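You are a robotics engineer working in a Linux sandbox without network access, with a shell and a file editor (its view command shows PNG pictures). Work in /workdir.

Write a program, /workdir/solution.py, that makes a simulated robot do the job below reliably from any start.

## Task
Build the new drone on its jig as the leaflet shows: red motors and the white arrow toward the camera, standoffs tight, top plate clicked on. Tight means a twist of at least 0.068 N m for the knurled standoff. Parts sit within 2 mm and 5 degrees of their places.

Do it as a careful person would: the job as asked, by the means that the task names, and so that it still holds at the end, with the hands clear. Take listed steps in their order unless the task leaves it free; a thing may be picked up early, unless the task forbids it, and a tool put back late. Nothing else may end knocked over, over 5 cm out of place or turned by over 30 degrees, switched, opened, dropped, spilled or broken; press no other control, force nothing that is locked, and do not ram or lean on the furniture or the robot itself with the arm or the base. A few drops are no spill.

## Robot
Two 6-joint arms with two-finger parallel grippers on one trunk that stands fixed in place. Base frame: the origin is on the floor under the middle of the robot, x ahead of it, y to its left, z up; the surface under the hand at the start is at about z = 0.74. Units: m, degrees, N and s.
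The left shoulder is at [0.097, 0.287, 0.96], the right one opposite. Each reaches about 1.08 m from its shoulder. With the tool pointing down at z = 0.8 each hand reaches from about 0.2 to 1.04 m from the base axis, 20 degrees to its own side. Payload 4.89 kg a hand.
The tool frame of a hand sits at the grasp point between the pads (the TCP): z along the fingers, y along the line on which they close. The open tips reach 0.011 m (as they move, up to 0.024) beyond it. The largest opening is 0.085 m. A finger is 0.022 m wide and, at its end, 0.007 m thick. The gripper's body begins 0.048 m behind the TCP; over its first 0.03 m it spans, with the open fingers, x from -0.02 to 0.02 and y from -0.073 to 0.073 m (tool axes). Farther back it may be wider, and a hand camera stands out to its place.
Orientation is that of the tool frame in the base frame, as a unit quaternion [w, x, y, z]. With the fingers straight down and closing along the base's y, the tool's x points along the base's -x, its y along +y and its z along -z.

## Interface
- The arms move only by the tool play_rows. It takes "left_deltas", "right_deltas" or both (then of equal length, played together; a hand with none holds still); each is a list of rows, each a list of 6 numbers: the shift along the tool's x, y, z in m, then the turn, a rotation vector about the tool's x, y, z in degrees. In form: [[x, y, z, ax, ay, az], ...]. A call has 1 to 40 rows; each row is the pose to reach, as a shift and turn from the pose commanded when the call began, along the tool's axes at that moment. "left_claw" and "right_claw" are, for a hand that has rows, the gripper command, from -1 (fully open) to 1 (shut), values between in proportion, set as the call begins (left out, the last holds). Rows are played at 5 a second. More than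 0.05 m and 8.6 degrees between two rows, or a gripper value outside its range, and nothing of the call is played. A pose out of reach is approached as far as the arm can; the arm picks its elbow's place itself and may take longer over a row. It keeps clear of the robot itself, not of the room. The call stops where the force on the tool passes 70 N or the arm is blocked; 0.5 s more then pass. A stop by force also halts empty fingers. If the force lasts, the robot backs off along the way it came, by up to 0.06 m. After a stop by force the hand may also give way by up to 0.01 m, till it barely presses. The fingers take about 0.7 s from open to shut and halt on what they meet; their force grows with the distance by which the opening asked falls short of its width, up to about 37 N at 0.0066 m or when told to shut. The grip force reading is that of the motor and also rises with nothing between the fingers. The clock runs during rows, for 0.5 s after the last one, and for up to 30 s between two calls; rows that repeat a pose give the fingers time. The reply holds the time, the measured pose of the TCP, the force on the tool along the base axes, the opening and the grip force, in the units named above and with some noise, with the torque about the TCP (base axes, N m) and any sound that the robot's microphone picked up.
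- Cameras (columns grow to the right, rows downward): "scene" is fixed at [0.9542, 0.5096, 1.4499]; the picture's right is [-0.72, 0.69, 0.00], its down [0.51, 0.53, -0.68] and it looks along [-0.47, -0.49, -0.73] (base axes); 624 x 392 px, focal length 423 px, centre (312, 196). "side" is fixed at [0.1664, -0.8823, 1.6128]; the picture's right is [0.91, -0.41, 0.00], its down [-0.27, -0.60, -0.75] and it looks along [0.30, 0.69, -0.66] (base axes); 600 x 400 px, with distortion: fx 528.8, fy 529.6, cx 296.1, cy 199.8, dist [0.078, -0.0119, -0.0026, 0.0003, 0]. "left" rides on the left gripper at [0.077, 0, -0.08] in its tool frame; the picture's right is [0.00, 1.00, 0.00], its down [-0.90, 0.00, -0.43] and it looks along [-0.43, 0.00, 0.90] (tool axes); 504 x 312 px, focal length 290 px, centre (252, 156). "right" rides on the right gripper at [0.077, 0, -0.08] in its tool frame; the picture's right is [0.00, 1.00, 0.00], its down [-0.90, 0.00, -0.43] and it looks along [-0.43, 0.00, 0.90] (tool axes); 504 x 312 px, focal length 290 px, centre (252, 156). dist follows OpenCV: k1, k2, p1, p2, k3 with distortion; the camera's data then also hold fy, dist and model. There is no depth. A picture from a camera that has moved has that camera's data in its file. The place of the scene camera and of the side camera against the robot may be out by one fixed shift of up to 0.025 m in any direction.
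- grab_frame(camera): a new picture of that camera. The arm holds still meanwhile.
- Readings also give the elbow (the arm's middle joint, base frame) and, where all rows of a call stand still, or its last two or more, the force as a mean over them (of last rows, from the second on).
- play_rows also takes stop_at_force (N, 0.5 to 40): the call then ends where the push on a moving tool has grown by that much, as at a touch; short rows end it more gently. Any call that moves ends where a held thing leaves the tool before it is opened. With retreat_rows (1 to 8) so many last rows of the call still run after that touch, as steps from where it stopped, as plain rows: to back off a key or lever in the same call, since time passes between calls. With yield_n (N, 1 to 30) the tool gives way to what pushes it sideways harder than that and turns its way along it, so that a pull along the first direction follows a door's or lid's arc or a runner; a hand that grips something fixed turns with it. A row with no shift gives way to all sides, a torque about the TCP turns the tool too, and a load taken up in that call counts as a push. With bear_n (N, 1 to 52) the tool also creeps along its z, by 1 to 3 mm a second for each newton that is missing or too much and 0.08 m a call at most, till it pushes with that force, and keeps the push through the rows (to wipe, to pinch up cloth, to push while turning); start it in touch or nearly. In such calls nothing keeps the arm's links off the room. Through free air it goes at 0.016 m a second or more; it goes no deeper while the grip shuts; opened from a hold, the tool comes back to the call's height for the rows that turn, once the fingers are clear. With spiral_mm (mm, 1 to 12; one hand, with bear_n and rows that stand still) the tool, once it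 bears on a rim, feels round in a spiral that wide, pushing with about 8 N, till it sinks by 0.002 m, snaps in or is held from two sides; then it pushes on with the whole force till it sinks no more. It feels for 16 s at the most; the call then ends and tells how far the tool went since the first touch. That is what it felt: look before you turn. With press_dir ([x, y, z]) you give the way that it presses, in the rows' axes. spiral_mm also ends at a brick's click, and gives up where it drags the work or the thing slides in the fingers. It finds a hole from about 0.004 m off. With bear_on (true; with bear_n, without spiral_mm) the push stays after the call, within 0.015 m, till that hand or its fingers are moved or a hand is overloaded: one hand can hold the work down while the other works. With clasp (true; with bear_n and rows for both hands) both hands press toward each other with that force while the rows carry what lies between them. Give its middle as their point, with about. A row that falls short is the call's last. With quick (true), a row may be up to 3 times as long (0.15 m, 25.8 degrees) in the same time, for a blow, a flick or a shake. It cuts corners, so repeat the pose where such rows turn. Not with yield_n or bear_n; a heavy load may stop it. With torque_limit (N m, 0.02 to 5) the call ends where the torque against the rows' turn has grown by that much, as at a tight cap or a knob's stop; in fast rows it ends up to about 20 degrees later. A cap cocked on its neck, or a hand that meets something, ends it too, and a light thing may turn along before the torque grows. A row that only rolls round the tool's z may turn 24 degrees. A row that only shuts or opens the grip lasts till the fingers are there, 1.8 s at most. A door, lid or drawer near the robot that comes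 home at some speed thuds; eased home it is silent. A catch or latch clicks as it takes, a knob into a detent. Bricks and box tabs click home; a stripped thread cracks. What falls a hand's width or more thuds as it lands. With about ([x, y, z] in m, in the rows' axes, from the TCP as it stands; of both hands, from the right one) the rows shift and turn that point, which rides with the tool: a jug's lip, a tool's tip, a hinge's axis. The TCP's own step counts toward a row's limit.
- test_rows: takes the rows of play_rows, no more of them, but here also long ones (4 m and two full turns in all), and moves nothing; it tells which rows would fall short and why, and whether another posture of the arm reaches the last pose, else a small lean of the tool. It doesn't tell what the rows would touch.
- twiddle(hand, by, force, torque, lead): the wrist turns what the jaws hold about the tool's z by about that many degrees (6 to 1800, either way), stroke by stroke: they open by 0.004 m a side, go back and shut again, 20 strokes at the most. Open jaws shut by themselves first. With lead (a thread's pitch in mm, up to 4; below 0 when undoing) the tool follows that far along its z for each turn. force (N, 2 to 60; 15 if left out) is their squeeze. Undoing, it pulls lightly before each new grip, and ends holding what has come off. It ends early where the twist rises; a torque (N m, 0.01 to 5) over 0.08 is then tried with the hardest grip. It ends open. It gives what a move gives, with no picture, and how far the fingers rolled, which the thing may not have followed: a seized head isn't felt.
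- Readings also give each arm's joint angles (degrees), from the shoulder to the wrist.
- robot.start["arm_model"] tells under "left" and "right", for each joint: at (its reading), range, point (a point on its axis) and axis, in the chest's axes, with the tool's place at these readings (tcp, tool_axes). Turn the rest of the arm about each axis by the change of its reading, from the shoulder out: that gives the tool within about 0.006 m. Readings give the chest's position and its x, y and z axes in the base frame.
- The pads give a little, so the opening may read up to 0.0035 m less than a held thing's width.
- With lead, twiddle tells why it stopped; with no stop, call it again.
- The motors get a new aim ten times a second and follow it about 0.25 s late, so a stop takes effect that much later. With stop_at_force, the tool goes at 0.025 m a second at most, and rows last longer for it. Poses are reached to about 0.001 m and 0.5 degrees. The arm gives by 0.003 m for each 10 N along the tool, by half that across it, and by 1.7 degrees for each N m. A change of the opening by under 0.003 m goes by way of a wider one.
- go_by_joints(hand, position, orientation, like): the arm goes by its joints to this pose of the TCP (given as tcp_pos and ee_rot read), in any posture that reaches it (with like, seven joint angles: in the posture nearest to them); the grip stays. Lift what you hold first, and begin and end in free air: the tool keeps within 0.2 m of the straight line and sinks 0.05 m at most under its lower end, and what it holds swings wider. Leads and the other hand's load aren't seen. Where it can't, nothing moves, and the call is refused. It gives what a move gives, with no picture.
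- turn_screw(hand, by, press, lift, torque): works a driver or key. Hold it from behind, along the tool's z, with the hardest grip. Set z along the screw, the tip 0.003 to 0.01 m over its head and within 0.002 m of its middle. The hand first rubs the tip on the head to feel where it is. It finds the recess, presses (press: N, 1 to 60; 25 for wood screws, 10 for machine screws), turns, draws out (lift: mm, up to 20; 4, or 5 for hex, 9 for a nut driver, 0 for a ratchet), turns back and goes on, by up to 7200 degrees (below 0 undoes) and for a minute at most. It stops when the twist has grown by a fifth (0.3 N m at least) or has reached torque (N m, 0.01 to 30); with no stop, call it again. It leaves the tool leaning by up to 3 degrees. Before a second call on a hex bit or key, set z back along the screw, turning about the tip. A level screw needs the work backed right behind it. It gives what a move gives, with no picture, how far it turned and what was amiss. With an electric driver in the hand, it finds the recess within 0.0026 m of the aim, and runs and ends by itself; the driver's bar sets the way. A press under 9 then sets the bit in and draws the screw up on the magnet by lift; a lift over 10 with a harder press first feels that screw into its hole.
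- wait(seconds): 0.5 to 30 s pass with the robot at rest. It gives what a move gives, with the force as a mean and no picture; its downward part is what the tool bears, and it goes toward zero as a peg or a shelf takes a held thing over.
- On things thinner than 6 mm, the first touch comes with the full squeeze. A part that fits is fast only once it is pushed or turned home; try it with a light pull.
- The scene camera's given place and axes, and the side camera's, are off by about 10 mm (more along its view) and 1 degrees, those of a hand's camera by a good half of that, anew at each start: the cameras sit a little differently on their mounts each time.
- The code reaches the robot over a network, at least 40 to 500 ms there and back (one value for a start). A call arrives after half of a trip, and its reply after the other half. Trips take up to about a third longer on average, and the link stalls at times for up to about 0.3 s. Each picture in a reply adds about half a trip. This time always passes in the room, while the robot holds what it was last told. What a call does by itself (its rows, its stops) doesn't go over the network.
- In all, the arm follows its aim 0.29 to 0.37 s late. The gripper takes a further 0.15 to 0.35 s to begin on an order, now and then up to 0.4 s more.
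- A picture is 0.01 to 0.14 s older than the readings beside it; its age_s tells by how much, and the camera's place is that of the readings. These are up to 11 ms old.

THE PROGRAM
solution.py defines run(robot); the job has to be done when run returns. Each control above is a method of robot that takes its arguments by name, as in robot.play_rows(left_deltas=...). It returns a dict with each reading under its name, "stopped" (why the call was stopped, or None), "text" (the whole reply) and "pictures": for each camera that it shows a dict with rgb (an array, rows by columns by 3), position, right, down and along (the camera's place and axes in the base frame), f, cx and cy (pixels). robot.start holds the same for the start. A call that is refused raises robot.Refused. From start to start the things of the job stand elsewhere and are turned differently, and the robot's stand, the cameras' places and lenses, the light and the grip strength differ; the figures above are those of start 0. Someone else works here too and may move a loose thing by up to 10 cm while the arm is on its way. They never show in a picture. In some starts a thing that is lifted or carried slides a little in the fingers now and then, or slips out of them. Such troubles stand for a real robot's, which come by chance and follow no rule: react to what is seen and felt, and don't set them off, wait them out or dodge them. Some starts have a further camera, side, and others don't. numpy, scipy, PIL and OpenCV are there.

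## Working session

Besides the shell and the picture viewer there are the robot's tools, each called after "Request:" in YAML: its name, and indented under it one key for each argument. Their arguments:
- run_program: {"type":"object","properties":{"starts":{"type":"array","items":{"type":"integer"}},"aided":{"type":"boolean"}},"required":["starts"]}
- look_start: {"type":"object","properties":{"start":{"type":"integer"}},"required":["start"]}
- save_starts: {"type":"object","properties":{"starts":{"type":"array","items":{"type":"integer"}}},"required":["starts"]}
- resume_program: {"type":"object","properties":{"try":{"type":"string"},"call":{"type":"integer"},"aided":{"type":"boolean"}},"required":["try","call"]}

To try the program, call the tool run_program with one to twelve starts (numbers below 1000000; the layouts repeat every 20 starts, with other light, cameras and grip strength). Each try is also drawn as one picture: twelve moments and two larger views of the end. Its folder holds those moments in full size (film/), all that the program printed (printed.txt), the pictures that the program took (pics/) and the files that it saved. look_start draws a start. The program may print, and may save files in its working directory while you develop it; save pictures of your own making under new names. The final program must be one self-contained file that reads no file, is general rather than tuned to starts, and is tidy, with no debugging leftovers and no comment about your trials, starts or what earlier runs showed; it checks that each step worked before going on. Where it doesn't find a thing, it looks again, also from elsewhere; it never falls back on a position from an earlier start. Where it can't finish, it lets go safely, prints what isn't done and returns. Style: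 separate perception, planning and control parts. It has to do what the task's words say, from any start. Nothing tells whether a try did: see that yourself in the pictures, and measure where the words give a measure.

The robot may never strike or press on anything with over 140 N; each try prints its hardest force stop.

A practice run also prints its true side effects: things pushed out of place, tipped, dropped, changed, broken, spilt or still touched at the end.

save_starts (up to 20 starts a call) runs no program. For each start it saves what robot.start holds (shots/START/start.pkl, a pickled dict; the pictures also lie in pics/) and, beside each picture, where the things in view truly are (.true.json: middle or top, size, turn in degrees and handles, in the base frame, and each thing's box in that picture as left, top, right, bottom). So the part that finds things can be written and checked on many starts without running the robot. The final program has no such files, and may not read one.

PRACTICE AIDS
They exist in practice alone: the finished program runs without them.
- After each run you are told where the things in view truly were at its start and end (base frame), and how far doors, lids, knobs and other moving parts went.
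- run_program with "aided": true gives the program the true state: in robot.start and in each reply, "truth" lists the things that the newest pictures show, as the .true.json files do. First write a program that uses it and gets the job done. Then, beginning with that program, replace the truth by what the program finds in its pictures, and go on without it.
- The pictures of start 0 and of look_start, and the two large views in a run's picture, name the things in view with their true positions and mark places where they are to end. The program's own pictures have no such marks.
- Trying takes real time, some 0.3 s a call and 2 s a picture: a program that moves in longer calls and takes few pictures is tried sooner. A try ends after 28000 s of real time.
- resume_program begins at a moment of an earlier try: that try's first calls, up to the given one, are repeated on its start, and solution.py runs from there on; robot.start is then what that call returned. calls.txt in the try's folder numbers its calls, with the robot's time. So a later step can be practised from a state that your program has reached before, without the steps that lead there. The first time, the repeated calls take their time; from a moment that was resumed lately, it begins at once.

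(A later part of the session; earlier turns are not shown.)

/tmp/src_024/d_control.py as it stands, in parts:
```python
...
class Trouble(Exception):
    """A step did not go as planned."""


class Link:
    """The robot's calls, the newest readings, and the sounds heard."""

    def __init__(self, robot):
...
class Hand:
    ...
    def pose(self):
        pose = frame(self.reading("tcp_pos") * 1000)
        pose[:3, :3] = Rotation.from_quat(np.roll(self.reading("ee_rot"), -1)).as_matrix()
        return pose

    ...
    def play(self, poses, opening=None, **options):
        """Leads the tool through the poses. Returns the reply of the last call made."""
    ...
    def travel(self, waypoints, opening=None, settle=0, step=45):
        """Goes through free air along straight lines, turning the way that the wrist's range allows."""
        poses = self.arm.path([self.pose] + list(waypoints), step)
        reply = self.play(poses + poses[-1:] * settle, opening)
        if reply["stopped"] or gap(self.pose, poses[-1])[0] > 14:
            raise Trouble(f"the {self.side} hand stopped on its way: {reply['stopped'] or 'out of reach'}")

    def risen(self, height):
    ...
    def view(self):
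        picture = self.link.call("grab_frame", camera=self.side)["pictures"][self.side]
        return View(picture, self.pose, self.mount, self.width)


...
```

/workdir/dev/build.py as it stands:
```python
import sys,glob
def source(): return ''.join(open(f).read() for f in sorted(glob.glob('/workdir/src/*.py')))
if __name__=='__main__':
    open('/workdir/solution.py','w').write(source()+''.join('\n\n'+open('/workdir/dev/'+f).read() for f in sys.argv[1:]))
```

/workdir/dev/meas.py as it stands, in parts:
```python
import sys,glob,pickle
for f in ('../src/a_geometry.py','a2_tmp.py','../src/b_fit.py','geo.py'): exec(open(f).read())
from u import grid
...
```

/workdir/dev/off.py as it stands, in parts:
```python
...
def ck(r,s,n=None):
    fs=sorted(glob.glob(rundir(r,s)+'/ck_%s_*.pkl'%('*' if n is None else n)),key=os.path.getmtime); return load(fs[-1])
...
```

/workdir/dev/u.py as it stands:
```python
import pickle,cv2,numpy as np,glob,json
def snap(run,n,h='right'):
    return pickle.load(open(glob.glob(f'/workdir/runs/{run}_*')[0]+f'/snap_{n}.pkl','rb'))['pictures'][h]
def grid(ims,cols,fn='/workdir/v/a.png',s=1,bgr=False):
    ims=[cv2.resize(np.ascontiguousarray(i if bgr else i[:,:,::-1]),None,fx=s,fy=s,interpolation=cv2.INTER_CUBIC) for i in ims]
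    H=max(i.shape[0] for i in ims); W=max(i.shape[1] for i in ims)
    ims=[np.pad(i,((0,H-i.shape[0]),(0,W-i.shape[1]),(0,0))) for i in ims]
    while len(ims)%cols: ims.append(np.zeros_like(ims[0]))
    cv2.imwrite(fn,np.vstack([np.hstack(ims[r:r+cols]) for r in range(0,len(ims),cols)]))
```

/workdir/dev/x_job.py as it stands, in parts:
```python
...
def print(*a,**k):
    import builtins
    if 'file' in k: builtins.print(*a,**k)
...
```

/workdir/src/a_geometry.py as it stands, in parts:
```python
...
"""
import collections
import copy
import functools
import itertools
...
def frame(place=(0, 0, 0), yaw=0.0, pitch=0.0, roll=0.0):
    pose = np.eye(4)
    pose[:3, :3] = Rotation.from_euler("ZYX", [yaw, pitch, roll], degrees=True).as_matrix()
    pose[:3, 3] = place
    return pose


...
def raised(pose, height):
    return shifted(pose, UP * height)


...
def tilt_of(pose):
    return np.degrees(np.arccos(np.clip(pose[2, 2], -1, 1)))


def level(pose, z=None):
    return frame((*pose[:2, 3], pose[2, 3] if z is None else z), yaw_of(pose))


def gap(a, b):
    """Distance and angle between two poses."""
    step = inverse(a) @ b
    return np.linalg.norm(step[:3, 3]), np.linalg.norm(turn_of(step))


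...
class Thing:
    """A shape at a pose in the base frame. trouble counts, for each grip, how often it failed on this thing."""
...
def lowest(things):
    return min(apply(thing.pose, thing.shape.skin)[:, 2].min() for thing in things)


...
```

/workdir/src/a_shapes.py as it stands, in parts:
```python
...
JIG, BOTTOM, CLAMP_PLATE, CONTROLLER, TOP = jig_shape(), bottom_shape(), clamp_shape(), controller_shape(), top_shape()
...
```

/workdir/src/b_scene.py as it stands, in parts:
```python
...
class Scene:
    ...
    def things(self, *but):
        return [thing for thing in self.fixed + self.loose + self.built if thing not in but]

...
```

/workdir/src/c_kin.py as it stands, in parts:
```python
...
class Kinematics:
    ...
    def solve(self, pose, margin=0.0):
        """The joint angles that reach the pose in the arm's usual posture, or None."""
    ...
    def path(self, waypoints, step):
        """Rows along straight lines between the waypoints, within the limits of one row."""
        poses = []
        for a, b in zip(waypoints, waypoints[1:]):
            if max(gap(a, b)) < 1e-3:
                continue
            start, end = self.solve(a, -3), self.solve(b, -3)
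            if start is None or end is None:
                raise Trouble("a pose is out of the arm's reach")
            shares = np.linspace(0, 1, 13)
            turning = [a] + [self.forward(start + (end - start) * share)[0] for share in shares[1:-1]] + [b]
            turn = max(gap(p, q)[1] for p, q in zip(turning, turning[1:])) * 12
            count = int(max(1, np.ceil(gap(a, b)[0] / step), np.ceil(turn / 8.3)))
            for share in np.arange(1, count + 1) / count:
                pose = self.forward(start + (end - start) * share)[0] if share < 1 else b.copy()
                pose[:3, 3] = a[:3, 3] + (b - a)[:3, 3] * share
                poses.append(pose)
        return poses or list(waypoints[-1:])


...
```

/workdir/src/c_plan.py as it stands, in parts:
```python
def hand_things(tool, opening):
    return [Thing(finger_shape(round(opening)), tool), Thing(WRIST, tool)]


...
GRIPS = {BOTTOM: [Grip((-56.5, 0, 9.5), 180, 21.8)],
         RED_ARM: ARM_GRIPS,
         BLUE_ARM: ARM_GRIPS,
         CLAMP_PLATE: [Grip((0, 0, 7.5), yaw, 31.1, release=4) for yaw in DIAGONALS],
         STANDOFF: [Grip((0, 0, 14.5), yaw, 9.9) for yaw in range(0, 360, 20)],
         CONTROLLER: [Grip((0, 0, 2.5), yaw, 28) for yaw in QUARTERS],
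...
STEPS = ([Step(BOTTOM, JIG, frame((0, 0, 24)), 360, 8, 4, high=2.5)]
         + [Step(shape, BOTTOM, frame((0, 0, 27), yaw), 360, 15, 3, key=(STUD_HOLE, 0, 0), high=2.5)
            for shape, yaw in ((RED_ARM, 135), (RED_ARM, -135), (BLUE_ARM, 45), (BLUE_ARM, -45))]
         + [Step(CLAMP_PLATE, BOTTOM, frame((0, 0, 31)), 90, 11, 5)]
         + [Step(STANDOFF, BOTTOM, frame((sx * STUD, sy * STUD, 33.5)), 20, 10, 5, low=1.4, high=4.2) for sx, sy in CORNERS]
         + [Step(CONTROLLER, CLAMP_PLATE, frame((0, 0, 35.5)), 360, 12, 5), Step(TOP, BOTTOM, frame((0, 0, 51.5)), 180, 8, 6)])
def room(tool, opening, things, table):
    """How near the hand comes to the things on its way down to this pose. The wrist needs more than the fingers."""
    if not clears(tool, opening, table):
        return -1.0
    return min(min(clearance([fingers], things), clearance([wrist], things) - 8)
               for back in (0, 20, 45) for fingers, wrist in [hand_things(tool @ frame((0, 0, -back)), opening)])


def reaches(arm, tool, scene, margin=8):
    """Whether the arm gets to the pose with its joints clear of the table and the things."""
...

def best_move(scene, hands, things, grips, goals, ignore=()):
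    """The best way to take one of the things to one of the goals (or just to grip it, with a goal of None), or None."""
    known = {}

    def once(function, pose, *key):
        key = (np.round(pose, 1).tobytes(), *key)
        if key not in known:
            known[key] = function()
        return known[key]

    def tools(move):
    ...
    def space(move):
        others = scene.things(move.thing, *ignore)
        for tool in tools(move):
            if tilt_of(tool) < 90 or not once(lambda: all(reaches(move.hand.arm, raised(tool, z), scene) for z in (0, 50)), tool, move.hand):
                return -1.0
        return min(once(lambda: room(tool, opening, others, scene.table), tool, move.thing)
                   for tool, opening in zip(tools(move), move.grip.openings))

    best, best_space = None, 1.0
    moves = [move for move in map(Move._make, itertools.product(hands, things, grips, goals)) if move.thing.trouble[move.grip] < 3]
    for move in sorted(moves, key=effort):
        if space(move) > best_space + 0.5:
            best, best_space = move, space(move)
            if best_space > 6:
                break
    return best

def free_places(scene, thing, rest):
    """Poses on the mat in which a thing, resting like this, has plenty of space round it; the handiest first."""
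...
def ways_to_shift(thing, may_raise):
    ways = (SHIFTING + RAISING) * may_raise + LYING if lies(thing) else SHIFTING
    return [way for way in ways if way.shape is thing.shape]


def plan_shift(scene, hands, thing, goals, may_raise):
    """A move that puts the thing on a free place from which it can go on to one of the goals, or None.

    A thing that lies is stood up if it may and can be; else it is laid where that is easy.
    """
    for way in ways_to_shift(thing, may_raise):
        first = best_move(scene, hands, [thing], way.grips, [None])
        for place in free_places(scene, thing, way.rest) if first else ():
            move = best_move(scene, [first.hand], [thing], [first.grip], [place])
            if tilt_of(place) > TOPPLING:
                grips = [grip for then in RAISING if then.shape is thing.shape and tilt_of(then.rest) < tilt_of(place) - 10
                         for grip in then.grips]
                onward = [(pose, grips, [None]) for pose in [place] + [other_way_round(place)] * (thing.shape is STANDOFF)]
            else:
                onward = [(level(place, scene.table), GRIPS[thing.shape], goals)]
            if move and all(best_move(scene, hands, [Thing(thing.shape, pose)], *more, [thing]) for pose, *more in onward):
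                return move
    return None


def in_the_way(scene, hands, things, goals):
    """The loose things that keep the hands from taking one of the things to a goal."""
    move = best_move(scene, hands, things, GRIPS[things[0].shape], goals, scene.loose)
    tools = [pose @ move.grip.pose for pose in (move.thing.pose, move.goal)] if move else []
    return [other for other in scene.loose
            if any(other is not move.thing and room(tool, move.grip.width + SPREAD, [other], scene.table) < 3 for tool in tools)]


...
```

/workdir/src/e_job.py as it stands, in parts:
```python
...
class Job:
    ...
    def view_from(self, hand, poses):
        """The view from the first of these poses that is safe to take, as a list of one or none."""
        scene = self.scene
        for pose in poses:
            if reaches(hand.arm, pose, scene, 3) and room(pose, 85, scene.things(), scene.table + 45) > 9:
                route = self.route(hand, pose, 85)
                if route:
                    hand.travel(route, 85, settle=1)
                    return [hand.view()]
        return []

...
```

```bash
cd /workdir/dev; cat > t59.py <<'EOF'
from off import *
job=ck(27,123,385); sc=job.scene; hands=list(job.hands.values())
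t=Thing(TOP,sc.jig@frame((-95,-180,23),150,0,180)); sc.loose=[x for x in sc.loose if x.shape is not TOP]+[t]
print([x.shape.name for x in sc.loose])
goals=STEPS[-1].goals(sc)
for way in ways_to_shift(t,True):
    first=best_move(sc,hands,[t],way.grips,[None])
    print(len(way.grips),round(tilt_of(way.rest)),first and first.hand.side)
    if first and tilt_of(way.rest)<85:
        pl=free_places(sc,t,way.rest); n=m=0
        for place in pl:
            mv=best_move(sc,[first.hand],[t],[first.grip],[place]); n+=bool(mv)
            if mv: m+=bool(best_move(sc,hands,[Thing(TOP,level(place,sc.table))],GRIPS[TOP],goals,[t]))
        print(len(pl),n,m)
print(best_move(sc,hands,[Thing(TOP,sc.jig@frame((-95,-180,0),150))],GRIPS[TOP],goals,[t]))
EOF
python3 t59.py
```

```text
['red motor arm', 'blue motor arm', 'blue motor arm', 'red motor arm', 'bottom plate', 'standoff', 'standoff', 'standoff', 'standoff', 'clamp plate', 'top plate']
20 0 None
1 74 right
48 22 22
1 74 None
10 180 right
Move(hand=<off.Hand object at 0x7f241ded6120>, thing=<off.Thing object at 0x7f2436b7ba10>, grip=<off.Grip object at 0x7f241dec5da0>, goal=array([[ -0.99999939,   0.00110485,   0.        , 645.97144478],
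       [ -0.00110485,  -0.99999939,   0.        ,  -0.0498263 ],
       [  0.        ,   0.        ,   1.        , 791.51579762],
       [  0.        ,   0.        ,   0.        ,   1.        ]]))
```

```bash
cd /workdir/dev; cat > t59.py <<'EOF'
from off import *
job=ck(27,123,385); sc=job.scene; hands=list(job.hands.values())
for P in (frame((-95,-180,23),150,0,180),frame((-96.01,-179.46,22.91),150.36,1.48,-179.72)):
  t=Thing(TOP,sc.jig@P); sc.loose=[x for x in sc.loose if x.shape is not TOP]+[t]
  for way in ways_to_shift(t,True)[1:3]:
    g=way.grips[0]; tool=t.pose@g.pose; f,w=hand_things(tool,g.openings[0])
    print(tilt_of(tool),[reaches(h.arm,raised(tool,z),sc) for h in hands for z in (0,50)],room(tool,g.openings[0],sc.things(t),sc.table),lowest([f])-sc.table,lowest([w])-sc.table, hands[0].arm.solve(tool,0), hands[0].arm.limits.T)
EOF
python3 t59.py
```

```text
127.99999999999997 [True, True, False, False] 3.119295502536236 7.567312896053636 14.090532147156523 [  32.20776014   46.23247377  126.68973517  203.80162211  134.16423279 -130.64212194] [[-170.  -95.    2.  -66.   15. -175.]
 [ 170.  112.  164.  273.  165.  175.]]
127.99999999999997 [True, True, False, False] -21.25583791607687 7.567312896053636 14.090532147156523 [-0.27963271 47.85409671 82.62102343 82.43321808 67.04916703 19.31778929] [[-170.  -95.    2.  -66.   15. -175.]
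 [ 170.  112.  164.  273.  165.  175.]]
126.51947604779924 [True, True, False, False] 0.1414994903806086 6.758237060286888 10.972875305021375 [  32.74666131   47.44055847  126.49207911  205.844583    135.48853754 -131.4801704 ] [[-170.  -95.    2.  -66.   15. -175.]
 [ 170.  112.  164.  273.  165.  175.]]
129.4794544595427 [True, True, False, False] -20.875378561172028 7.8162320373292005 16.741229731697445 [ 0.08900616 47.05833663 83.52511545 83.99145371 67.7016629  20.10386547] [[-170.  -95.    2.  -66.   15. -175.]
 [ 170.  112.  164.  273.  165.  175.]]
```

```bash
cd /workdir; cp -r src /tmp/src_027; python3 - <<'EOF'
import re
def sub(f,a,b):
    s=open(f).read(); assert s.count(a)==1,(f,a,s.count(a)); open(f,'w').write(s.replace(a,b))
f='src/c_plan.py'
sub(f,'''def best_move(scene, hands, things, grips, goals, ignore=()):
    """The best way to take one of the things to one of the goals (or just to grip it, with a goal of None), or None."""
''','''def best_move(scene, hands, things, grips, goals, least_room=1.0, ignore=()):
    """The best way to take one of the things to one of the goals (or just to grip it, with a goal of None), or None."""
''')
sub(f,"best, best_space = None, 1.0","best, best_space = None, least_room")
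sub(f,"onward = [(pose, grips, [None]) for pose in","onward = [(pose, grips, [None], 5.0) for pose in")
sub(f,"*more, [thing]) for pose, *more in onward)","*more, ignore=[thing]) for pose, *more in onward)")
sub(f,"GRIPS[things[0].shape], goals, scene.loose)","GRIPS[things[0].shape], goals, ignore=scene.loose)")
f='src/d_control.py'
sub(f,'''        """Goes through free air along straight lines, turning the way that the wrist's range allows."""
        poses = self.arm.path([self.pose] + list(waypoints), step)
        reply = self.play(poses + poses[-1:] * settle, opening)
        if reply["stopped"] or gap(self.pose, poses[-1])[0] > 14:
            raise Trouble(f"the {self.side} hand stopped on its way: {reply['stopped'] or 'out of reach'}")
''','''        """Goes through free air along straight lines. Where the arm falls short, it goes back the way it came."""
        start = self.pose
        poses = self.arm.path([start] + list(waypoints), step)
        stopped = self.play(poses + poses[-1:] * settle, opening)["stopped"]
        if stopped:
            raise Trouble(f"the {self.side} hand stopped on its way: {stopped}")
        if max(gap(self.pose, poses[-1])) > 14:
            reached = np.argmin([sum(gap(self.pose, pose)) for pose in poses])
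            self.play(self.arm.path([self.pose] + poses[:reached][::-1] + [start], step))
            raise Trouble(f"the {self.side} arm does not reach a pose on its way")
''')
EOF
grep -n "best_move(" src/*.py | cut -c1-170; cat src/b_fit.py src/b_jig.py
```

```text
src/c_plan.py:164:def best_move(scene, hands, things, grips, goals, least_room=1.0, ignore=()):
src/c_plan.py:239:        first = best_move(scene, hands, [thing], way.grips, [None])
src/c_plan.py:241:            move = best_move(scene, [first.hand], [thing], [first.grip], [place])
src/c_plan.py:248:            if move and all(best_move(scene, hands, [Thing(thing.shape, pose)], *more, ignore=[thing]) for pose, *more in onward):
src/c_plan.py:255:    move = best_move(scene, hands, things, GRIPS[things[0].shape], goals, ignore=scene.loose)
src/e_job.py:306:        move = best_move(scene, hands, standing, GRIPS[step.shape], goals)
src/e_job.py:315:            move = best_move(scene, [move.hand], [move.thing], [move.grip], step.goals(scene))


# ======================================================================================
# Perception
# ======================================================================================
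def slopes_of(picture):
    return [cv2.Scharr(picture, cv2.CV_32F, *order) / 32 for order in ((1, 0), (0, 1))]


class View:
    """One picture of a hand's camera, with the pose of the tool when it was taken."""

    def __init__(self, picture, tool, mount, width):
        self.rgb, self.tool, self.mount = picture["rgb"], tool, mount
        self.f, self.centre = picture["f"], np.array([picture["cx"], picture["cy"]]) - 0.5
        self.size = np.array(self.rgb.shape[1::-1])
        self.fingers = finger_shape(round(width))
        self.slopes = slopes_of(cv2.GaussianBlur(self.rgb.astype(np.float32), (0, 0), 0.6))

    @property
    def camera(self):
        return self.tool @ self.mount.pose

    @property
    def balanced(self):
        """The picture without the camera's colour cast."""
        return cv2.GaussianBlur(self.rgb.astype(np.float32), (0, 0), 0.6) * np.float32(self.mount.gains)

    def in_hand(self):
        """The same view in the tool's frame, for what the hand holds."""
        view = copy.copy(self)
        view.tool = np.eye(4)
        return view

    def project(self, points):
        p = apply(inverse(self.camera), points)
        return p[..., :2] / np.maximum(p[..., 2:], 1.0) * self.f + self.centre

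    def rays(self, pixels):
        flat = (np.asarray(pixels, float) - self.centre) / self.f
        return np.concatenate([flat, np.ones_like(flat[..., :1])], -1) @ self.camera[:3, :3].T

    def on_level(self, pixels, z):
        rays, eye = self.rays(pixels), self.camera[:3, 3]
        return eye + rays * ((z - eye[2]) / rays[..., 2:])

    def shows(self, points, others=(), border=3):
        """Which points lie in the picture, not behind the fingers or the other things."""
        pixels = self.project(points)
        free = ((pixels > border) & (pixels < self.size - 1 - border)).all(-1)
        for thing, margin in [(Thing(self.fingers, self.tool), 0.8)] + [(other, 0.0) for other in others]:
            if free.any():
                free[free] = ~thing.hides(points[free], self, margin)
        return free

    def edge_maps(self):
        """For eight directions of the normal, how near each pixel is to such an edge (0 to 1)."""
        maps = []
        for angle in np.arange(8) * np.pi / 8:
            c, s = np.float32(np.cos(angle)), np.float32(np.sin(angle))
            across = np.linalg.norm(self.slopes[0] * c + self.slopes[1] * s, axis=2)
            along = np.linalg.norm(self.slopes[0] * s - self.slopes[1] * c, axis=2)
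            strength = np.clip((across - 2 * along - 2) / 10, 0, 1)
            maps.append(cv2.GaussianBlur(cv2.dilate(strength, np.ones((3, 3))), (0, 0), 1.2))
        return (np.array(maps) * 255).astype(np.uint8)

    def quick_look(self, points, tangents, shown=True):
        """For each row of points: how many of them lie on an edge along their tangent, and how many are in the picture."""
        pixels = self.project(points)
        along = self.project(points + tangents) - pixels
        sector = np.round(np.arctan2(-along[..., 0], along[..., 1]) * 8 / np.pi).astype(int) % 8
        inside = ((pixels > 0) & (pixels < self.size - 1)).all(-1) & shown
        column, row = np.moveaxis(np.round(np.where(inside[..., None], pixels, 0)).astype(int), -1, 0)
        return np.array([(self.edge_maps[sector, row, column] * inside).sum(-1) / 255, inside.sum(-1)])

    def nearest_edges(self, pixels, normals, reach):
        """For each pixel, the offset along its normal of the best edge within reach, and its strength."""
        offsets = np.arange(-reach - 0.5, reach + 0.6, 0.5)
        grid = (pixels[:, None] + offsets[None, :, None] * normals[:, None]).astype(np.float32)
        gx, gy = (cv2.remap(s, grid, None, cv2.INTER_CUBIC) for s in self.slopes)
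        nx, ny = normals[:, 0, None, None], normals[:, 1, None, None]
        across, along = np.linalg.norm(gx * nx + gy * ny, axis=2), np.linalg.norm(gx * ny - gy * nx, axis=2)
        middle = across[:, 1:-1]
        peak = (middle >= across[:, :-2]) & (middle > across[:, 2:]) & (middle > 1.5 * along[:, 1:-1])
        best = np.argmax(peak * np.sqrt(middle) * np.exp(-(offsets[1:-1] / reach) ** 2), axis=1)
        row = np.arange(len(best))
        before, at, after = (across[row, best + k] for k in range(3))
        fine = 0.25 * (after - before) / np.maximum(2 * at - before - after, 1e-6)
        return offsets[best + 1] + np.clip(fine, -0.25, 0.25), at * peak[row, best]


class Mount:
    """Where a camera sits on its hand, and the gains that take its colour cast away."""

    def __init__(self):
        self.pose, self.gains = NOMINAL_MOUNT.copy(), np.ones(3)


def visible_edges(shape, pose, view, others=()):
    """The shape's edge samples that the view shows: indices, points, pixels, normals, trust."""
    eye = apply(inverse(pose), view.camera[:3, 3])
    points, tangents, out, shown = shape.edges_from(eye)
    outside = points + 0.15 * np.c_[out[:, :2], np.abs(out[:, 2])]
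    shown[shown] = ~shape.hides_own(outside[shown], shape.owner[shown], eye)
    world = apply(pose, points)
    shown[shown] = view.shows(world[shown], others)
    index = np.flatnonzero(shown)
    world, pixels = world[index], view.project(world[index])

    def image_step(vectors):
        return view.project(world + vectors @ pose[:3, :3].T) - pixels

    along = unit(image_step(tangents[index] * 0.1))
    normals = np.c_[along[:, 1], -along[:, 0]]
    normals *= np.where(dot(normals, image_step(out[index] * 0.1)) < 0, -1, 1)[:, None]
    # The two rims of a thin plate blur into each other when they are a pixel or two apart.
    twin = np.abs(dot(image_step(shape.rows[index, 11:12] * UP), normals))
    side_shows = dot(shape.rows[index, 6:9], eye - points[index]) > 0
    trust = np.where(side_shows & (twin > 0.6) & (twin < 3), 0.25, 1.0)
    return index, world, pixels, normals, trust


def edge_equations(shape, pose, view, reach, others=()):
    """Matches the shape's edges in one view: points, pixels per mm of each, offsets, weights."""
    index, world, pixels, normals, trust = visible_edges(shape, pose, view, others)
    if not len(index):
        return index, world, world, trust, trust
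    offsets, strength = view.nearest_edges(pixels, normals, reach)
    camera = view.camera
    p = apply(inverse(camera), world)
    gain = np.c_[normals, -dot(normals, p[:, :2]) / p[:, 2]] * (view.f / p[:, 2:])
    return index, world, gain @ camera[:3, :3].T, offsets, trust * np.clip((strength - 2) / 8, 0, 1)


def pose_rows(world, gain, pivot):
    """How a shift, and a turn about the pivot, move each matched edge in the picture."""
    return np.c_[gain, np.radians(np.cross(world - pivot, gain))]


def robust(offsets, scale):
    return 1 / (1 + (offsets / scale) ** 2) ** 2


def fit_pose(shape, pose, views, reaches=(5, 4, 3, 2, 2, 2), others=(), firmness=None):
    """Moves the shape till its edges lie on those in the views.

    firmness gives, for the shifts and turns along the base axes, how far (mm, degrees) the
    first pose may be out.
    """
    first = pose
    middle = shape.rows[:, :3].mean(0)
    prior = np.diag(1 / np.square(firmness if firmness is not None else [30, 30, 30, 30, 30, 30], dtype=float))
    for reach in reaches:
        pivot = apply(pose, middle)
        found = [edge_equations(shape, pose, view, reach, others) for view in views]
        world, gain, offsets, weights = (np.concatenate([f[k] for f in found]) for k in range(1, 5))
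        rows = pose_rows(world, gain, pivot)
        drift = np.r_[pivot - apply(first, middle), turn_of(pose @ inverse(first))]
        step = np.zeros(6)
        for scale in (reach, reach / 2, reach / 3):
            weighted = rows.T * (weights * robust(offsets - rows @ step, scale))
            step = np.linalg.solve(weighted @ rows + prior + np.eye(6) * 0.02, weighted @ offsets - prior @ drift)
        pose = shifted(turned_about(pose, pivot, step[3:]), step[:3])
    return pose


def agreement(shape, pose, views, others=()):
    """The share of the shape's edges in sight that the pictures bear out, and how many are in sight."""
    found = [edge_equations(shape, pose, view, 2, others) for view in views]
    offsets, weights = (np.concatenate([f[k] for f in found]) for k in (3, 4))
    return float(np.mean(np.minimum(weights * 4, 1) * robust(offsets, 1.4))) if len(offsets) else 0.0, len(offsets)


# For each colour: ranges of hue (degrees), each with the least saturation and brightness.
COLOURS = {"red": [(335, 14, 0.4, 30)], "blue": [(205, 260, 0.36, 20)], "lime": [(66, 100, 0.45, 50)],
           "brass": [(39, 68, 0.42, 50), (33, 39, 0.58, 60)], "orange": [(18, 42, 0.58, 60)]}


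def round_kernel(size):
    return cv2.getStructuringElement(cv2.MORPH_ELLIPSE, (int(size) | 1,) * 2)


def colour_mask(view, colour):
    """The pixels of a colour. The purple spacers are joined into one patch, white is white on green, plain is any bare face but wood."""
    picture, per_mm = view.balanced, view.f / (view.camera[2, 3] - TABLE)
    hsv = cv2.cvtColor(picture, cv2.COLOR_RGB2HSV)
    red, green, blue = cv2.split(picture)
    if colour == "purple":
        purple = np.minimum(red + 12, blue) - green
        dots = (purple - cv2.GaussianBlur(np.maximum(purple, 0), (0, 0), 4 * per_mm) > 6) & (purple > 9)
        dots &= green < cv2.GaussianBlur(green, (0, 0), 4 * per_mm) - 10
        return cv2.dilate(dots.astype(np.uint8), round_kernel(24 * per_mm))
    if colour == "plain":
        smooth = np.log(cv2.GaussianBlur(cv2.medianBlur(view.rgb, 5).astype(np.float32), (0, 0), 0.8) + 25)
        slope = np.linalg.norm(np.dstack(slopes_of(smooth)), axis=2)
        return cv2.morphologyEx(((slope < 0.04) & (blue > 0.85 * red)).astype(np.uint8), cv2.MORPH_OPEN, round_kernel(11 * per_mm))
    if colour == "white":
        least = picture.min(2)
        bright = cv2.morphologyEx(least, cv2.MORPH_TOPHAT, round_kernel(15 * per_mm)) > 0.3 * least
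        return (bright & (hsv[..., 1] < 0.2) & (cv2.GaussianBlur(green - red, (0, 0), 7 * per_mm) > 5)).astype(np.uint8)
    mask = np.any([((hsv[..., 0] - low) % 360 < (high - low) % 360) & (hsv[..., 1:] > least).all(-1)
                   for low, high, *least in COLOURS[colour]], axis=0).astype(np.uint8)
    if colour != "brass":
        mask = cv2.morphologyEx(mask, cv2.MORPH_CLOSE, round_kernel(7 * per_mm))
    mask = cv2.drawContours(mask, cv2.findContours(mask, cv2.RETR_EXTERNAL, cv2.CHAIN_APPROX_SIMPLE)[0], -1, 1, -1)
    return cv2.morphologyEx(mask, cv2.MORPH_OPEN, round_kernel(3 * per_mm))


def spots(view, colour, z, least, most, paired=False):
    """The middles of the whole patches of a colour, taken to lie at height z, with an area (mm2) in the given range.

    With paired, a long patch is taken for two that touch.
    """
    count, labels, stats, _ = cv2.connectedComponentsWithStats(colour_mask(view, colour))
    points = []
    for label, (left, top, width, height, _) in zip(range(1, count), stats[1:]):
        if min(left, top) == 0 or (view.size == (left + width, top + height)).any():
            continue
        pixels = np.argwhere(labels[top:top + height, left:left + width] == label)[:, ::-1] + (left, top)
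        depth = apply(inverse(view.camera), view.on_level(pixels.mean(0), z))[2]
        pixel_area, patches = depth * abs(depth) / view.f ** 2, [pixels]
        if paired and len(pixels) * pixel_area > 2.5 * least:
            ways, sizes, _ = np.linalg.svd(pixels - pixels.mean(0), full_matrices=False)
            patches = [pixels[ways[:, 0] < 0], pixels[ways[:, 0] >= 0]] if sizes[0] > 1.7 * sizes[1] else patches
        points += [view.on_level(patch.mean(0), z) for patch in patches if least < len(patch) * pixel_area < most]
    return points


def find_jig(view):
    """The jig's pose from its green cradle and its two red ones, or None."""
    best, best_score = None, 0.4
    reds, greens = spots(view, "red", TABLE + 27, 250, 2000), spots(view, "lime", TABLE + 27, 250, 2000)
    for (left, right), green in itertools.product(itertools.permutations(reds, 2), greens):
        across = left - right
        pose = frame((left + right) / 2 * (1, 1, 0) + UP * TABLE, np.degrees(np.arctan2(-across[0], across[1])))
        pose = pose @ frame((79, 0, 0))
        if abs(np.linalg.norm(across) - 158) < 15 and np.linalg.norm(apply(pose, (-69, 0, 27)) - green) < 12:
            pose = fit_pose(JIG, pose, [view], (7, 5, 3, 2), firmness=(30, 30, 30, 1, 1, 10))
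            score, _ = agreement(JIG, pose, [view])
            if score > best_score:
                best, best_score = frame(pose[:3, 3], yaw_of(pose)), score
    return best


def jig_as_seen(jig, view):
    """Where the jig seems to be in a view whose camera may sit well off its place; None if that is unclear."""
    shifts = np.array(list(itertools.product(range(-20, 21, 10), range(-20, 21, 10), (-15, 0, 15)))) @ view.camera[:3, :3].T
    index, world, *_ = visible_edges(JIG, jig, view)
    tangents = np.cross(JIG.rows[index, 3:6], JIG.rows[index, 6:9]) @ jig[:3, :3].T
    matched, _ = view.quick_look(world + shifts[:, None], tangents)
    for start in [jig] + [shifted(jig, shift) for shift in shifts[np.argsort(-matched)[:5]]]:
        pose = fit_pose(JIG, start, [view], (10, 7, 5, 3, 2), firmness=(20, 20, 20, 1, 1, 2))
        if agreement(JIG, pose, [view])[0] > 0.62:
            return pose
    return None


def calibrate(jig, views):
    """Fits the jig's pose and the cameras' mounts together. Returns the jig's pose."""
    mounts = list({id(view.mount): view.mount for view in views}.values())
    hints = [jig_as_seen(jig, view) for view in views]
    slack = np.r_[100, 100, 100, 0.02, 0.02, 100, np.tile([10, 10, 10, 1, 1, 1], len(mounts))]
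    for reach in (0, 3, 2, 2, 2):
        rows, offsets, weights = [], [], []
        for view, hint in zip(views, hints):
            seen = jig if reach else hint
            if seen is None:
                continue
            _, world, gain, offset, weight = edge_equations(JIG, seen, view, reach or 2)
            offset = offset + dot(gain, world - apply(jig @ inverse(seen), world))
            row, camera = np.zeros((len(world), len(slack))), view.camera
            own, first = -pose_rows(world, gain, camera[:3, 3]), 6 + 6 * mounts.index(view.mount)
            row[:, :6] = pose_rows(world, gain, jig[:3, 3])
            row[:, first:first + 6] = np.c_[own[:, :3] @ camera[:3, :3], own[:, 3:] @ camera[:3, :3]]
            rows, offsets, weights = rows + [row], offsets + [offset], weights + [weight]
        rows, offsets, weights = (np.concatenate(part) for part in (rows, offsets, weights))
        step = np.zeros(len(slack))
        for scale in (2, 1, 0.7) if reach else (30, 8, 4, 2, 1):
            weighted = rows.T * (weights * robust(offsets - rows @ step, scale))
            step = np.linalg.solve(weighted @ rows + np.diag(slack ** -2), weighted @ offsets)
        jig = frame(jig[:3, 3] + step[:3], yaw_of(jig) + step[5])
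        for mount, change in zip(mounts, step[6:].reshape(-1, 6)):
            mount.pose = mount.pose @ screw(change[:3], change[3:])
    return jig


def balance_colours(jig, views):
    """Sets the gains of the views' camera so that the jig's white block comes out grey."""
    points = apply(jig, [(x, y, SEAT) for x in range(-12, 13, 4) for y in range(-12, 13, 4)])
    pixels = [np.round(view.project(points[view.shows(points)])).astype(int) for view in views]
    colours = np.vstack([view.rgb[p[:, 1], p[:, 0]] for view, p in zip(views, pixels)]).astype(float)
    colours = colours[colours.max(1) < 250]
    if len(colours) > 20:
        white = np.median(colours, axis=0)
        views[0].mount.gains = white.mean() / white


def find_holders(jig, views):
    """Those of the jig's holders that the pictures show beside it."""
    return [Thing(shape, jig) for shape in HOLDERS if agreement(shape, jig, views)[0] > 0.2]


def find_slopes(views, table):
    """Leaflets and other tall printed things, as boards fitted to features seen in two pictures."""
    sift, matcher, points = cv2.SIFT_create(contrastThreshold=0.02), cv2.BFMatcher(), [np.zeros((0, 3))]
    features = [(view, *sift.detectAndCompute(cv2.cvtColor(view.rgb, cv2.COLOR_RGB2GRAY), None)) for view in views]
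    for (one, keys_one, looks_one), (two, keys_two, looks_two) in itertools.combinations(features, 2):
        start, base = one.camera[:3, 3], (two.camera - one.camera)[:3, 3]
        if min(len(keys_one), len(keys_two)) < 2 or not 50 < np.linalg.norm(base) < 280:
            continue
        pairs = [m for m, n in matcher.knnMatch(looks_one, looks_two, k=2) if m.distance < 0.75 * n.distance]
        a = unit(one.rays(np.reshape([keys_one[m.queryIdx].pt for m in pairs], (-1, 2))))
        b = unit(two.rays(np.reshape([keys_two[m.trainIdx].pt for m in pairs], (-1, 2))))
        normal = np.cross(a, b)
        depth = dot(np.cross(base, b), normal) / np.maximum(dot(normal, normal), 1e-9)
        sound = (np.abs(unit(normal) @ base) < 1.5) & (dot(normal, normal) > 0.02) & (depth > 100)
        points.append((start + a * depth[:, None])[sound])
    points = np.vstack(points)
    points = np.unique(points[(points[:, 2] > table + 45) & (points[:, 2] < table + 260)].round(), axis=0)
    boards, chance = [], np.random.default_rng(0)
    while len(points) >= 25:
        trios = points[chance.integers(len(points), size=(1500, 3))]
        normals = unit(np.cross(trios[:, 1] - trios[:, 0], trios[:, 2] - trios[:, 0]))
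        near = np.abs(normals @ points.T - dot(normals, trios[:, 0])[:, None]) < 2
        near &= (np.abs(np.abs(normals[:, 2]) - 0.5) < 0.12)[:, None]
        inside = near[near.sum(1).argmax()]
        if inside.sum() < 25:
            break
        boards.append(board_through(points[inside], views, table))
        points = points[boards[-1].distance(points) > 12]
    return boards


def board_through(points, views, table):
    """A leaning board on the table through these points, wide enough for any place where a leaflet's sides may be."""
    middle = points.mean(0)
    normal = np.linalg.svd(points - middle, full_matrices=False)[2][2]
    normal = normal * np.sign(normal[2])
    along = unit(np.cross(UP, normal))
    rise = np.cross(normal, along)
    pose = frame(middle - rise * (middle[2] - table) / rise[2])
    pose[:3, :3] = np.c_[along, rise, normal]
    low, high = np.percentile((points - middle) @ along, (1, 99))
    play = max(LEAFLET_WIDTH - (high - low), 0) / 2 + 5
    middles = (low + high) / 2 + np.arange(-play, play)
    sides = np.array([[(x + side * LEAFLET_WIDTH / 2, y, 0) for side in (-1, 1) for y in range(15, 200, 6)] for x in middles])
    matched, seen = sum(view.quick_look(apply(pose, sides), rise) for view in views)
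    scores = matched / (seen + 20)
    first, last = middles[scores > scores.max() - 0.2][[0, -1]]
    board = Block((first + last) / 2, 150, LEAFLET_WIDTH + last - first + 8, 300, -40, 0, edges="")
    return Thing(Shape("leaflet", [board], skin_spacing=20), pose)
```

```bash
cd /workdir; cat src/b_parts.py src/b_scene.py
```

```text
# The ways in which a thing may rest, as pitches and rolls.
LEVEL = [(0, 0)]
LEANING = [lean for lean in itertools.product(range(-32, 33, 8), repeat=2) if 0 < np.hypot(*lean) < 34]
ROLLED = [(pitch, side * roll) for pitch in range(-24, 25, 6) for roll in range(45, 121, 15) for side in (-1, 1)]
OVERTURNED = [[(pitch, roll + 180) for pitch, roll in leans] for leans in (LEVEL, LEANING)]
ON_EDGE = [(0, 90), (-90, 0)]


class Cue:
    """How a thing is told: a coloured patch at its anchor, the turn after which it looks the same, and how it may rest.

    least is the score that its edges have to reach.
    """

    def __init__(self, shape, colour, anchor, areas, period, rests=(LEVEL, LEANING), least=0.45):
        self.shape, self.colour, self.anchor = shape, colour, np.array(anchor, float)
        self.areas, self.period, self.rests, self.least = areas, period, rests, least

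    def turns(self, leans):
        angles = [(yaw, *lean) for yaw in range(0, self.period, 4) for lean in leans]
        return Rotation.from_euler("ZYX", angles, degrees=True).as_matrix()


COUNTS = {CAMERA_BOX: 1, TOP: 1, BOTTOM: 1, RED_ARM: 2, BLUE_ARM: 2, CLAMP_PLATE: 1, CONTROLLER: 1, STANDOFF: 4}
CUES = [Cue(CAMERA_BOX, "orange", (0, 0, 17), (1500, 5000), 90),
        Cue(TOP, "lime", (0, 0, 20), (300, 1500), 180),
        Cue(BOTTOM, "lime", (-56.5, 0, 19), (200, 1300), 360),
        Cue(RED_ARM, "red", (MOTOR, 0, 18), (250, 1500), 360, (LEVEL, LEANING, ROLLED)),
        Cue(BLUE_ARM, "blue", (MOTOR, 0, 18), (250, 1500), 360, (LEVEL, LEANING, ROLLED)),
        Cue(CLAMP_PLATE, "purple", (0, 0, 3), (1200, 4000), 90),
        Cue(CONTROLLER, "white", (-0.5, 0, 10.6), (85, 260), 360),
        Cue(STANDOFF, "brass", (0, 0, 12), (35, 450), 360),
        Cue(BOTTOM, "brass", (58.2, 0.6, 12), (60, 450), 360)]
FALLEN_CUES = [Cue(BOTTOM, "plain", (5, 0, 0), (2500, 8000), 360, OVERTURNED),
               Cue(TOP, "plain", (0, 0, 7.2), (900, 5000), 180, OVERTURNED),
               Cue(CLAMP_PLATE, "plain", (0, 0, 0), (1200, 4500), 90, OVERTURNED),
               Cue(CONTROLLER, "plain", (0, 0, 0), (130, 900), 90, OVERTURNED, 0.75),
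               Cue(CONTROLLER, "white", (12, 12, 5.5), (25, 120), 360, [ON_EDGE], 0.72)]


def all_cues(shape):
    return [cue for cue in CUES + FALLEN_CUES if cue.shape is shape]


def anchors(cue, views, table, leaflets):
    """Where the cue's coloured patches are, best first, by crossing the lines of sight of several views."""
    height = table + cue.anchor[2]
    sights = [(view, point, unit(point - view.camera[:3, 3])) for view in views
              for point in spots(view, cue.colour, height, *cue.areas, paired=ROLLED in cue.rests)
              if np.hypot(*point[:2]) < REACH and not any(leaflet.hides(point[None], view)[0] for leaflet in leaflets)]
    found = []
    for view, point, ray in sights:
        options = point + np.arange(-7, 64, 1.5)[:, None] * ray / ray[2]
        support = -0.004 * np.abs(options[:, 2] - height)
        for other in views:
            misses = [np.linalg.norm(np.cross(options - p, r), axis=1) for v, p, r in sights if v is other and v is not view]
            if misses:
                support += robust(np.min(misses, axis=0), 5)
        found.append((support.max(), options[support.argmax()]))
    kept = []
    for _, point in sorted(found, key=lambda entry: -entry[0]):
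        if all(np.linalg.norm(point - other) > 7 for other in kept):
            kept.append(point)
    return kept


def best_views(point, views, count=3):
    """The views that show the point nearest and most centrally."""
    def rank(view):
        return np.linalg.norm(point - view.camera[:3, 3]) * (1 + np.abs(view.project(point) - view.centre).max() / 400)
    return sorted((view for view in views if view.shows(point[None], border=8)[0]), key=rank)[:count]


def likely_poses(cue, turns, anchor, views, table):
    """The best few of the poses that put the cue's patch at the anchor, by a quick look at their outlines."""
    places, counts = anchor - turns @ cue.anchor, 0
    for view in views:
        eyes = (view.camera[:3, 3] - places)[:, None] @ turns
        points, tangents, _, shown = cue.shape.edges_from(eyes, max(2, len(cue.shape.rows) // 150))
        points = points @ turns.transpose(0, 2, 1) + places[:, None]
        counts = counts + view.quick_look(points, tangents @ turns.transpose(0, 2, 1), shown)
    scores = counts[0] / (counts[1] + 20) - 0.02 * np.maximum(table - 3 - points[..., 2].min(1), 0)
    poses = []
    for index in np.argsort(-scores)[:100]:
        pose = frame(places[index])
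        pose[:3, :3] = turns[index]
        if scores[index] > 0.3 and len(poses) < 3 and all(gap(pose, other)[1] > 13 for other in poses):
            poses.append(pose)
    return poses


def first_guesses(cue, anchor, views, table, fixed):
    """Poses worth trying for a patch: level ones first, then leaning or lying ones."""
    if cue.shape is STANDOFF:
        ground = np.r_[anchor[:2], support_height(anchor, fixed, table)]
        yield frame(ground)
        lying = [frame(ground + UP * 5, yaw, 90) @ frame(-cue.anchor) for yaw in range(0, 180, 15)]
        yield max(lying, key=lambda pose: agreement(STANDOFF, pose, views)[0])
    else:
        for leans in cue.rests:
            yield from likely_poses(cue, cue.turns(leans), anchor, views, table)


def refine(shape, pose, views, reaches, others=()):
    """fit_pose for a part at rest. A standoff is too small to show a lean."""
    if shape is STANDOFF:
        return fit_pose(shape, pose, views, reaches, others, (9, 9, 0.1, 0.01, 0.01, 15 if tilt_of(pose) > 45 else 0.01))
    return fit_pose(shape, pose, views, reaches, others, (9, 9, 4, 5, 5, 9))


def brass_share(pose, views):
    """How much of a standoff's length at this pose has its colour."""
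    axis = apply(pose, [(0, 0, z) for z in range(3, 22, 2)])
    shown = [(view, np.round(view.project(axis[view.shows(axis)])).astype(int)) for view in views]
    return np.concatenate([colour_mask(view, "brass")[p[:, 1], p[:, 0]] for view, p in shown] + [[0]]).mean()


def rated(shape, pose, views, others):
    """The thing at this pose, with a score for how well the views bear it out."""
    thing = Thing(shape, pose)
    thing.score, count = agreement(shape, pose, views, others)
    thing.score *= min(1, count / 30, brass_share(pose, views) / 0.6 if shape is STANDOFF else 1)
    return thing


def can_rest(thing, table, fixed):
    """Whether the thing is held up by the table, the jig or a built part, and not sunk into anything."""
    gaps = [(other.shape in COUNTS, distance_between(thing, other)) for other in fixed]
    held_up = -8 < lowest([thing]) - table < 32 or any(is_part and distance < 3 for is_part, distance in gaps)
    return held_up and all(distance > -7 for _, distance in gaps)


def thing_at(cue, anchor, views, table, fixed):
    """The thing that best explains a cue at an anchor, or None."""
    views, best = best_views(anchor, views), None
    for pose in first_guesses(cue, anchor, views, table, fixed) if views else ():
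        thing = rated(cue.shape, refine(cue.shape, pose, views, (5, 3, 2, 2), fixed), views, fixed)
        if thing.score > 0.4:
            thing = rated(cue.shape, refine(cue.shape, thing.pose, views, (3, 2, 2), fixed), views, fixed)
        at_anchor = np.linalg.norm((apply(thing.pose, cue.anchor) - anchor) * (1, 1, 0.5)) < 16
        if thing.score > (best.score if best else cue.least) and at_anchor and can_rest(thing, table, fixed):
            best = thing
        if best and best.score > 0.76:
            break
    return best


def find_things(cues, views, table, fixed, known):
    """Things with these cues other than the fixed and the known ones, the clearest first."""
    def unclaimed(point, things):
        return all(thing.distance(point) > 3 for thing in things)

    def found_above(score):
        return known + [thing for thing, _ in found if thing.score > score]

    def wanted(shape):
        return sum(thing.shape is shape for thing in found_above(0.72)) < COUNTS[shape]

    found, kept, leaflets = [], [], [thing for thing in fixed if thing.shape.name == "leaflet"]
    for cue in cues:
        solid = leaflets if cue.shape is STANDOFF else fixed
        for anchor in anchors(cue, views, table, leaflets) if wanted(cue.shape) else ():
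            if wanted(cue.shape) and all(thing.distance(anchor) > 1 for thing in solid) and unclaimed(anchor, found_above(0.6)):
                thing = thing_at(cue, anchor, views, table, fixed)
                found += [(thing, apply(thing.pose, cue.anchor))] if thing else []
    for thing, anchor in sorted(found, key=lambda entry: 0.3 * (entry[0].shape is STANDOFF) - entry[0].score):
        if unclaimed(anchor, kept):
            kept.append(thing)
    return kept


def lies(thing):
    return tilt_of(thing.pose) > 45


def end_unevenness(pose, end, view, others):
    """How far the middle of one end of a standoff is from an evenly shaded face. Infinite where it is hidden."""
    spots = np.array([(x, y, 1) for x, y in itertools.product(np.arange(-2, 2.1, 0.5), repeat=2) if np.hypot(x, y) < 2.4])
    points = apply(pose, spots * (1, 1, end))
    if not view.shows(points, others).all():
        return np.inf
    tones = cv2.remap(view.balanced[..., :2].sum(2), view.project(points)[None].astype(np.float32), None, cv2.INTER_LINEAR)[0]
    return np.std(tones - spots @ np.linalg.lstsq(spots, tones, rcond=None)[0]) / max(tones.mean(), 1)


class Load(Thing):
    """A part in the fingers, with its pose in the tool's frame.

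    One picture says little about depth and lean. These are taken from the moment of gripping,
    and changed only where a later picture shows that the part has slid.
    """

    def __init__(self, shape, origin, view, width):
        super().__init__(shape, inverse(view.tool) @ origin)
        self.origin, self.width, self.pivot = origin, width, UP * (tip_reach(width) - 5)
        self.score, self.pose = self.fit(self.pose, view.in_hand(), pinned=True)
        self.unpinned = self.fit(self.pose, view.in_hand())[1]

    def fit(self, pose, view, pinned=False):
        """The score and the pose of the fit that begins at this pose."""
        firmness = (3, 1, 0.03, 0.05, 0.05, 0.01 if self.shape is STANDOFF else 2) if pinned else (3, 1, 3, 0.3, 3, 0.3)
        pose = fit_pose(self.shape, pose, [view], (5, 4, 3, 2, 2), firmness=firmness)
        return agreement(self.shape, pose, [view])[0], pose

    def follow(self, view):
        """Corrects the pose from a new picture. Returns whether the picture bears it out."""
        view = view.in_hand()
        score, now = self.fit(self.unpinned, view)
        if score < 0.8 * self.score:
            slides = itertools.product((0, -4, 4), (0, 5), range(-14, 15, 7), range(-12, 13, 4))
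            starts = [shifted(turned_about(self.unpinned, self.pivot, (0, lean, yaw)), (x, 0, z)) for x, z, lean, yaw in slides]
            _, now = max((self.fit(start, view) for start in starts), key=lambda fit: fit[0])
        slide = now @ inverse(self.unpinned)
        kept, slid = (self.fit(pose, view, pinned=True) for pose in (self.pose, slide @ self.pose))
        sunk = (apply(slide, self.pivot) - self.pivot)[2]
        if slid[0] > kept[0] + 0.1 or not -2 < sunk < 1.3 or np.linalg.norm(turn_of(slide)) > 3.5:
            kept, self.unpinned = slid, now
        score, self.pose = kept
        return score > 0.62 * self.score


class Scene:
    """What stands where: the jig and its fixed company, the loose parts, and the parts built in."""

    def __init__(self, jig, views):
        self.jig, self.table = jig, jig[2, 3]
        self.fixed = [Thing(JIG, jig)] + find_holders(jig, views) + find_slopes(views, self.table)
        self.loose, self.built, self.last_seen = [], [], {}

    def things(self, *but):
        return [thing for thing in self.fixed + self.loose + self.built if thing not in but]

    def missing(self, shape):
        return COUNTS[shape] - sum(thing.shape is shape for thing in self.things())

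    def over_the_jig(self, thing):
        return np.abs(apply(inverse(self.jig), thing.middle)[:2]).max() < JIG.blocks[0].half[0]

    def add_found(self, cues, views, least=0.0):
        """Searches the views for things with these cues and this score, and keeps as many as are missing."""
        for thing in find_things(cues, views, self.table, self.fixed + self.built, self.loose + self.built):
            if self.missing(thing.shape) > 0 and thing.score > least:
                (self.fixed if thing.shape is CAMERA_BOX else self.loose).append(thing)

    def forget(self, thing):
        """Counts a loose thing as missing, to be sought first where it was."""
        self.last_seen[thing.shape] = thing.middle
        self.loose.remove(thing)

    def measure(self, thing, views):
        """Corrects a loose thing's pose from close views. Returns whether it is there; if not, it is sought in them."""
        others = self.things(thing)
        seen = rated(thing.shape, refine(thing.shape, thing.pose, views, (8, 5, 3, 2, 2, 2), others), views, others)
        if seen.score < 0.6:
            known = [other for other in others if other not in self.fixed]
            found = find_things(all_cues(thing.shape), views, self.table, self.fixed + self.built, known)
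            if seen.score < 0.45 or (found and found[0].score > seen.score + 0.1):
                self.forget(thing)
                self.loose += found[:1]
                return False
        thing.pose = seen.pose
        return True

    def track_frame(self, views):
        """Corrects the pose of the plates that carry the other parts; they have some play in the jig."""
        for plate in self.built:
            if plate.shape in (BOTTOM, CLAMP_PLATE):
                others = self.things(plate)
                pose = fit_pose(plate.shape, plate.pose, views, (3, 2, 2), others, (0.3, 0.3, 0.3, 0.05, 0.05, 0.3))
                score, count = agreement(plate.shape, pose, views, others)
                if score > 0.5 and count > 100:
                    plate.pose = pose
```

```bash
cd /workdir; python3 - <<'EOF'
def sub(f,a,b):
    s=open(f).read(); assert s.count(a)==1,(f,a,s.count(a)); open(f,'w').write(s.replace(a,b))
f='src/d_control.py'
sub(f,'''    """A step did not go as planned."""
''','''    """A step did not go as planned."""


class OutOfReach(Trouble):
    """An arm could not follow its way, and is where it was before."""
''')
sub(f,'raise Trouble(f"the {self.side} arm does not reach a pose on its way")','raise OutOfReach(f"the {self.side} arm does not reach a pose on its way")')
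sub('src/c_kin.py','raise Trouble("a pose is out of the arm\'s reach")','raise OutOfReach("a pose is out of the arm\'s reach")')
sub('src/e_job.py','''                if route:
                    hand.travel(route, 85, settle=1)
                    return [hand.view()]
''','''                with contextlib.suppress(OutOfReach):
                    if route:
                        hand.travel(route, 85, settle=1)
                        return [hand.view()]
''')
sub('src/a_geometry.py','import collections\n','import collections\nimport contextlib\n')
EOF
python3 dev/build.py; python3 dev/lint.py 1; cat dev/mock.py | head -70; wc solution.py
```

```text
undefined set()
unused {'run', '__doc__'}
unused methods []
unused attributes {'tone'}
1929 lines; over 120: 58 over 130: 19 max 143
# smoke test of dev hooks: a robot whose hand simply goes where it is told.  usage: mock.py FILE RUN START CALL
from off import *
job=ck(*map(int,sys.argv[2:5]))
class M:
    class Refused(Exception): pass
    def __init__(s): s.start=dict(job.link.readings); s.pic=pickle.load(open('/workdir/shots/0/start.pkl','rb'))['pictures']
    def r(s,**k): return dict(s.start,text='ok time: 1',stopped=None,pictures=s.pic,truth=truth(0))|k
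    def wait(s,seconds): return s.r()
    def grab_frame(s,camera): return s.r()
    def play_rows(s,**k):
        for side,h in job.hands.items():
            if side+'_deltas' in k:
                rows=np.array(k[side+'_deltas']); assert 1<=len(rows)<=40,len(rows)
                p=h.pose@frame(rows[-1,:3]*1000); p[:3,:3]=p[:3,:3]@Rotation.from_rotvec(rows[-1,3:],degrees=True).as_matrix()
                s.start[side+'_tcp_pos']=list(p[:3,3]/1000); s.start[side+'_ee_rot']=list(np.roll(Rotation.from_matrix(p[:3,:3]).as_quat(),1))
        return s.r(stopped='the torque grew') if 'torque_limit' in k else s.r()
    def twiddle(s,**k): return s.r(**{'fingers rolled':700.,'stopped':'the twist at the wrist rose to the torque asked for'})
os.chdir('/tmp'); ROBOT=Logged(M()); job.link.robot=ROBOT; JOB=job; import off; off.ROBOT,off.JOB=ROBOT,job
exec(open('/workdir/dev/x_job.py').read(),off.__dict__); exec(open('/workdir/dev/'+sys.argv[1]).read(),off.__dict__); extra=off.extra
extra(job)
os.system('grep -v "^  #" /tmp/log.txt | cut -c1-200 | head -22; grep -c "^  #" /tmp/log.txt')
 1928 12202 97387 solution.py
```

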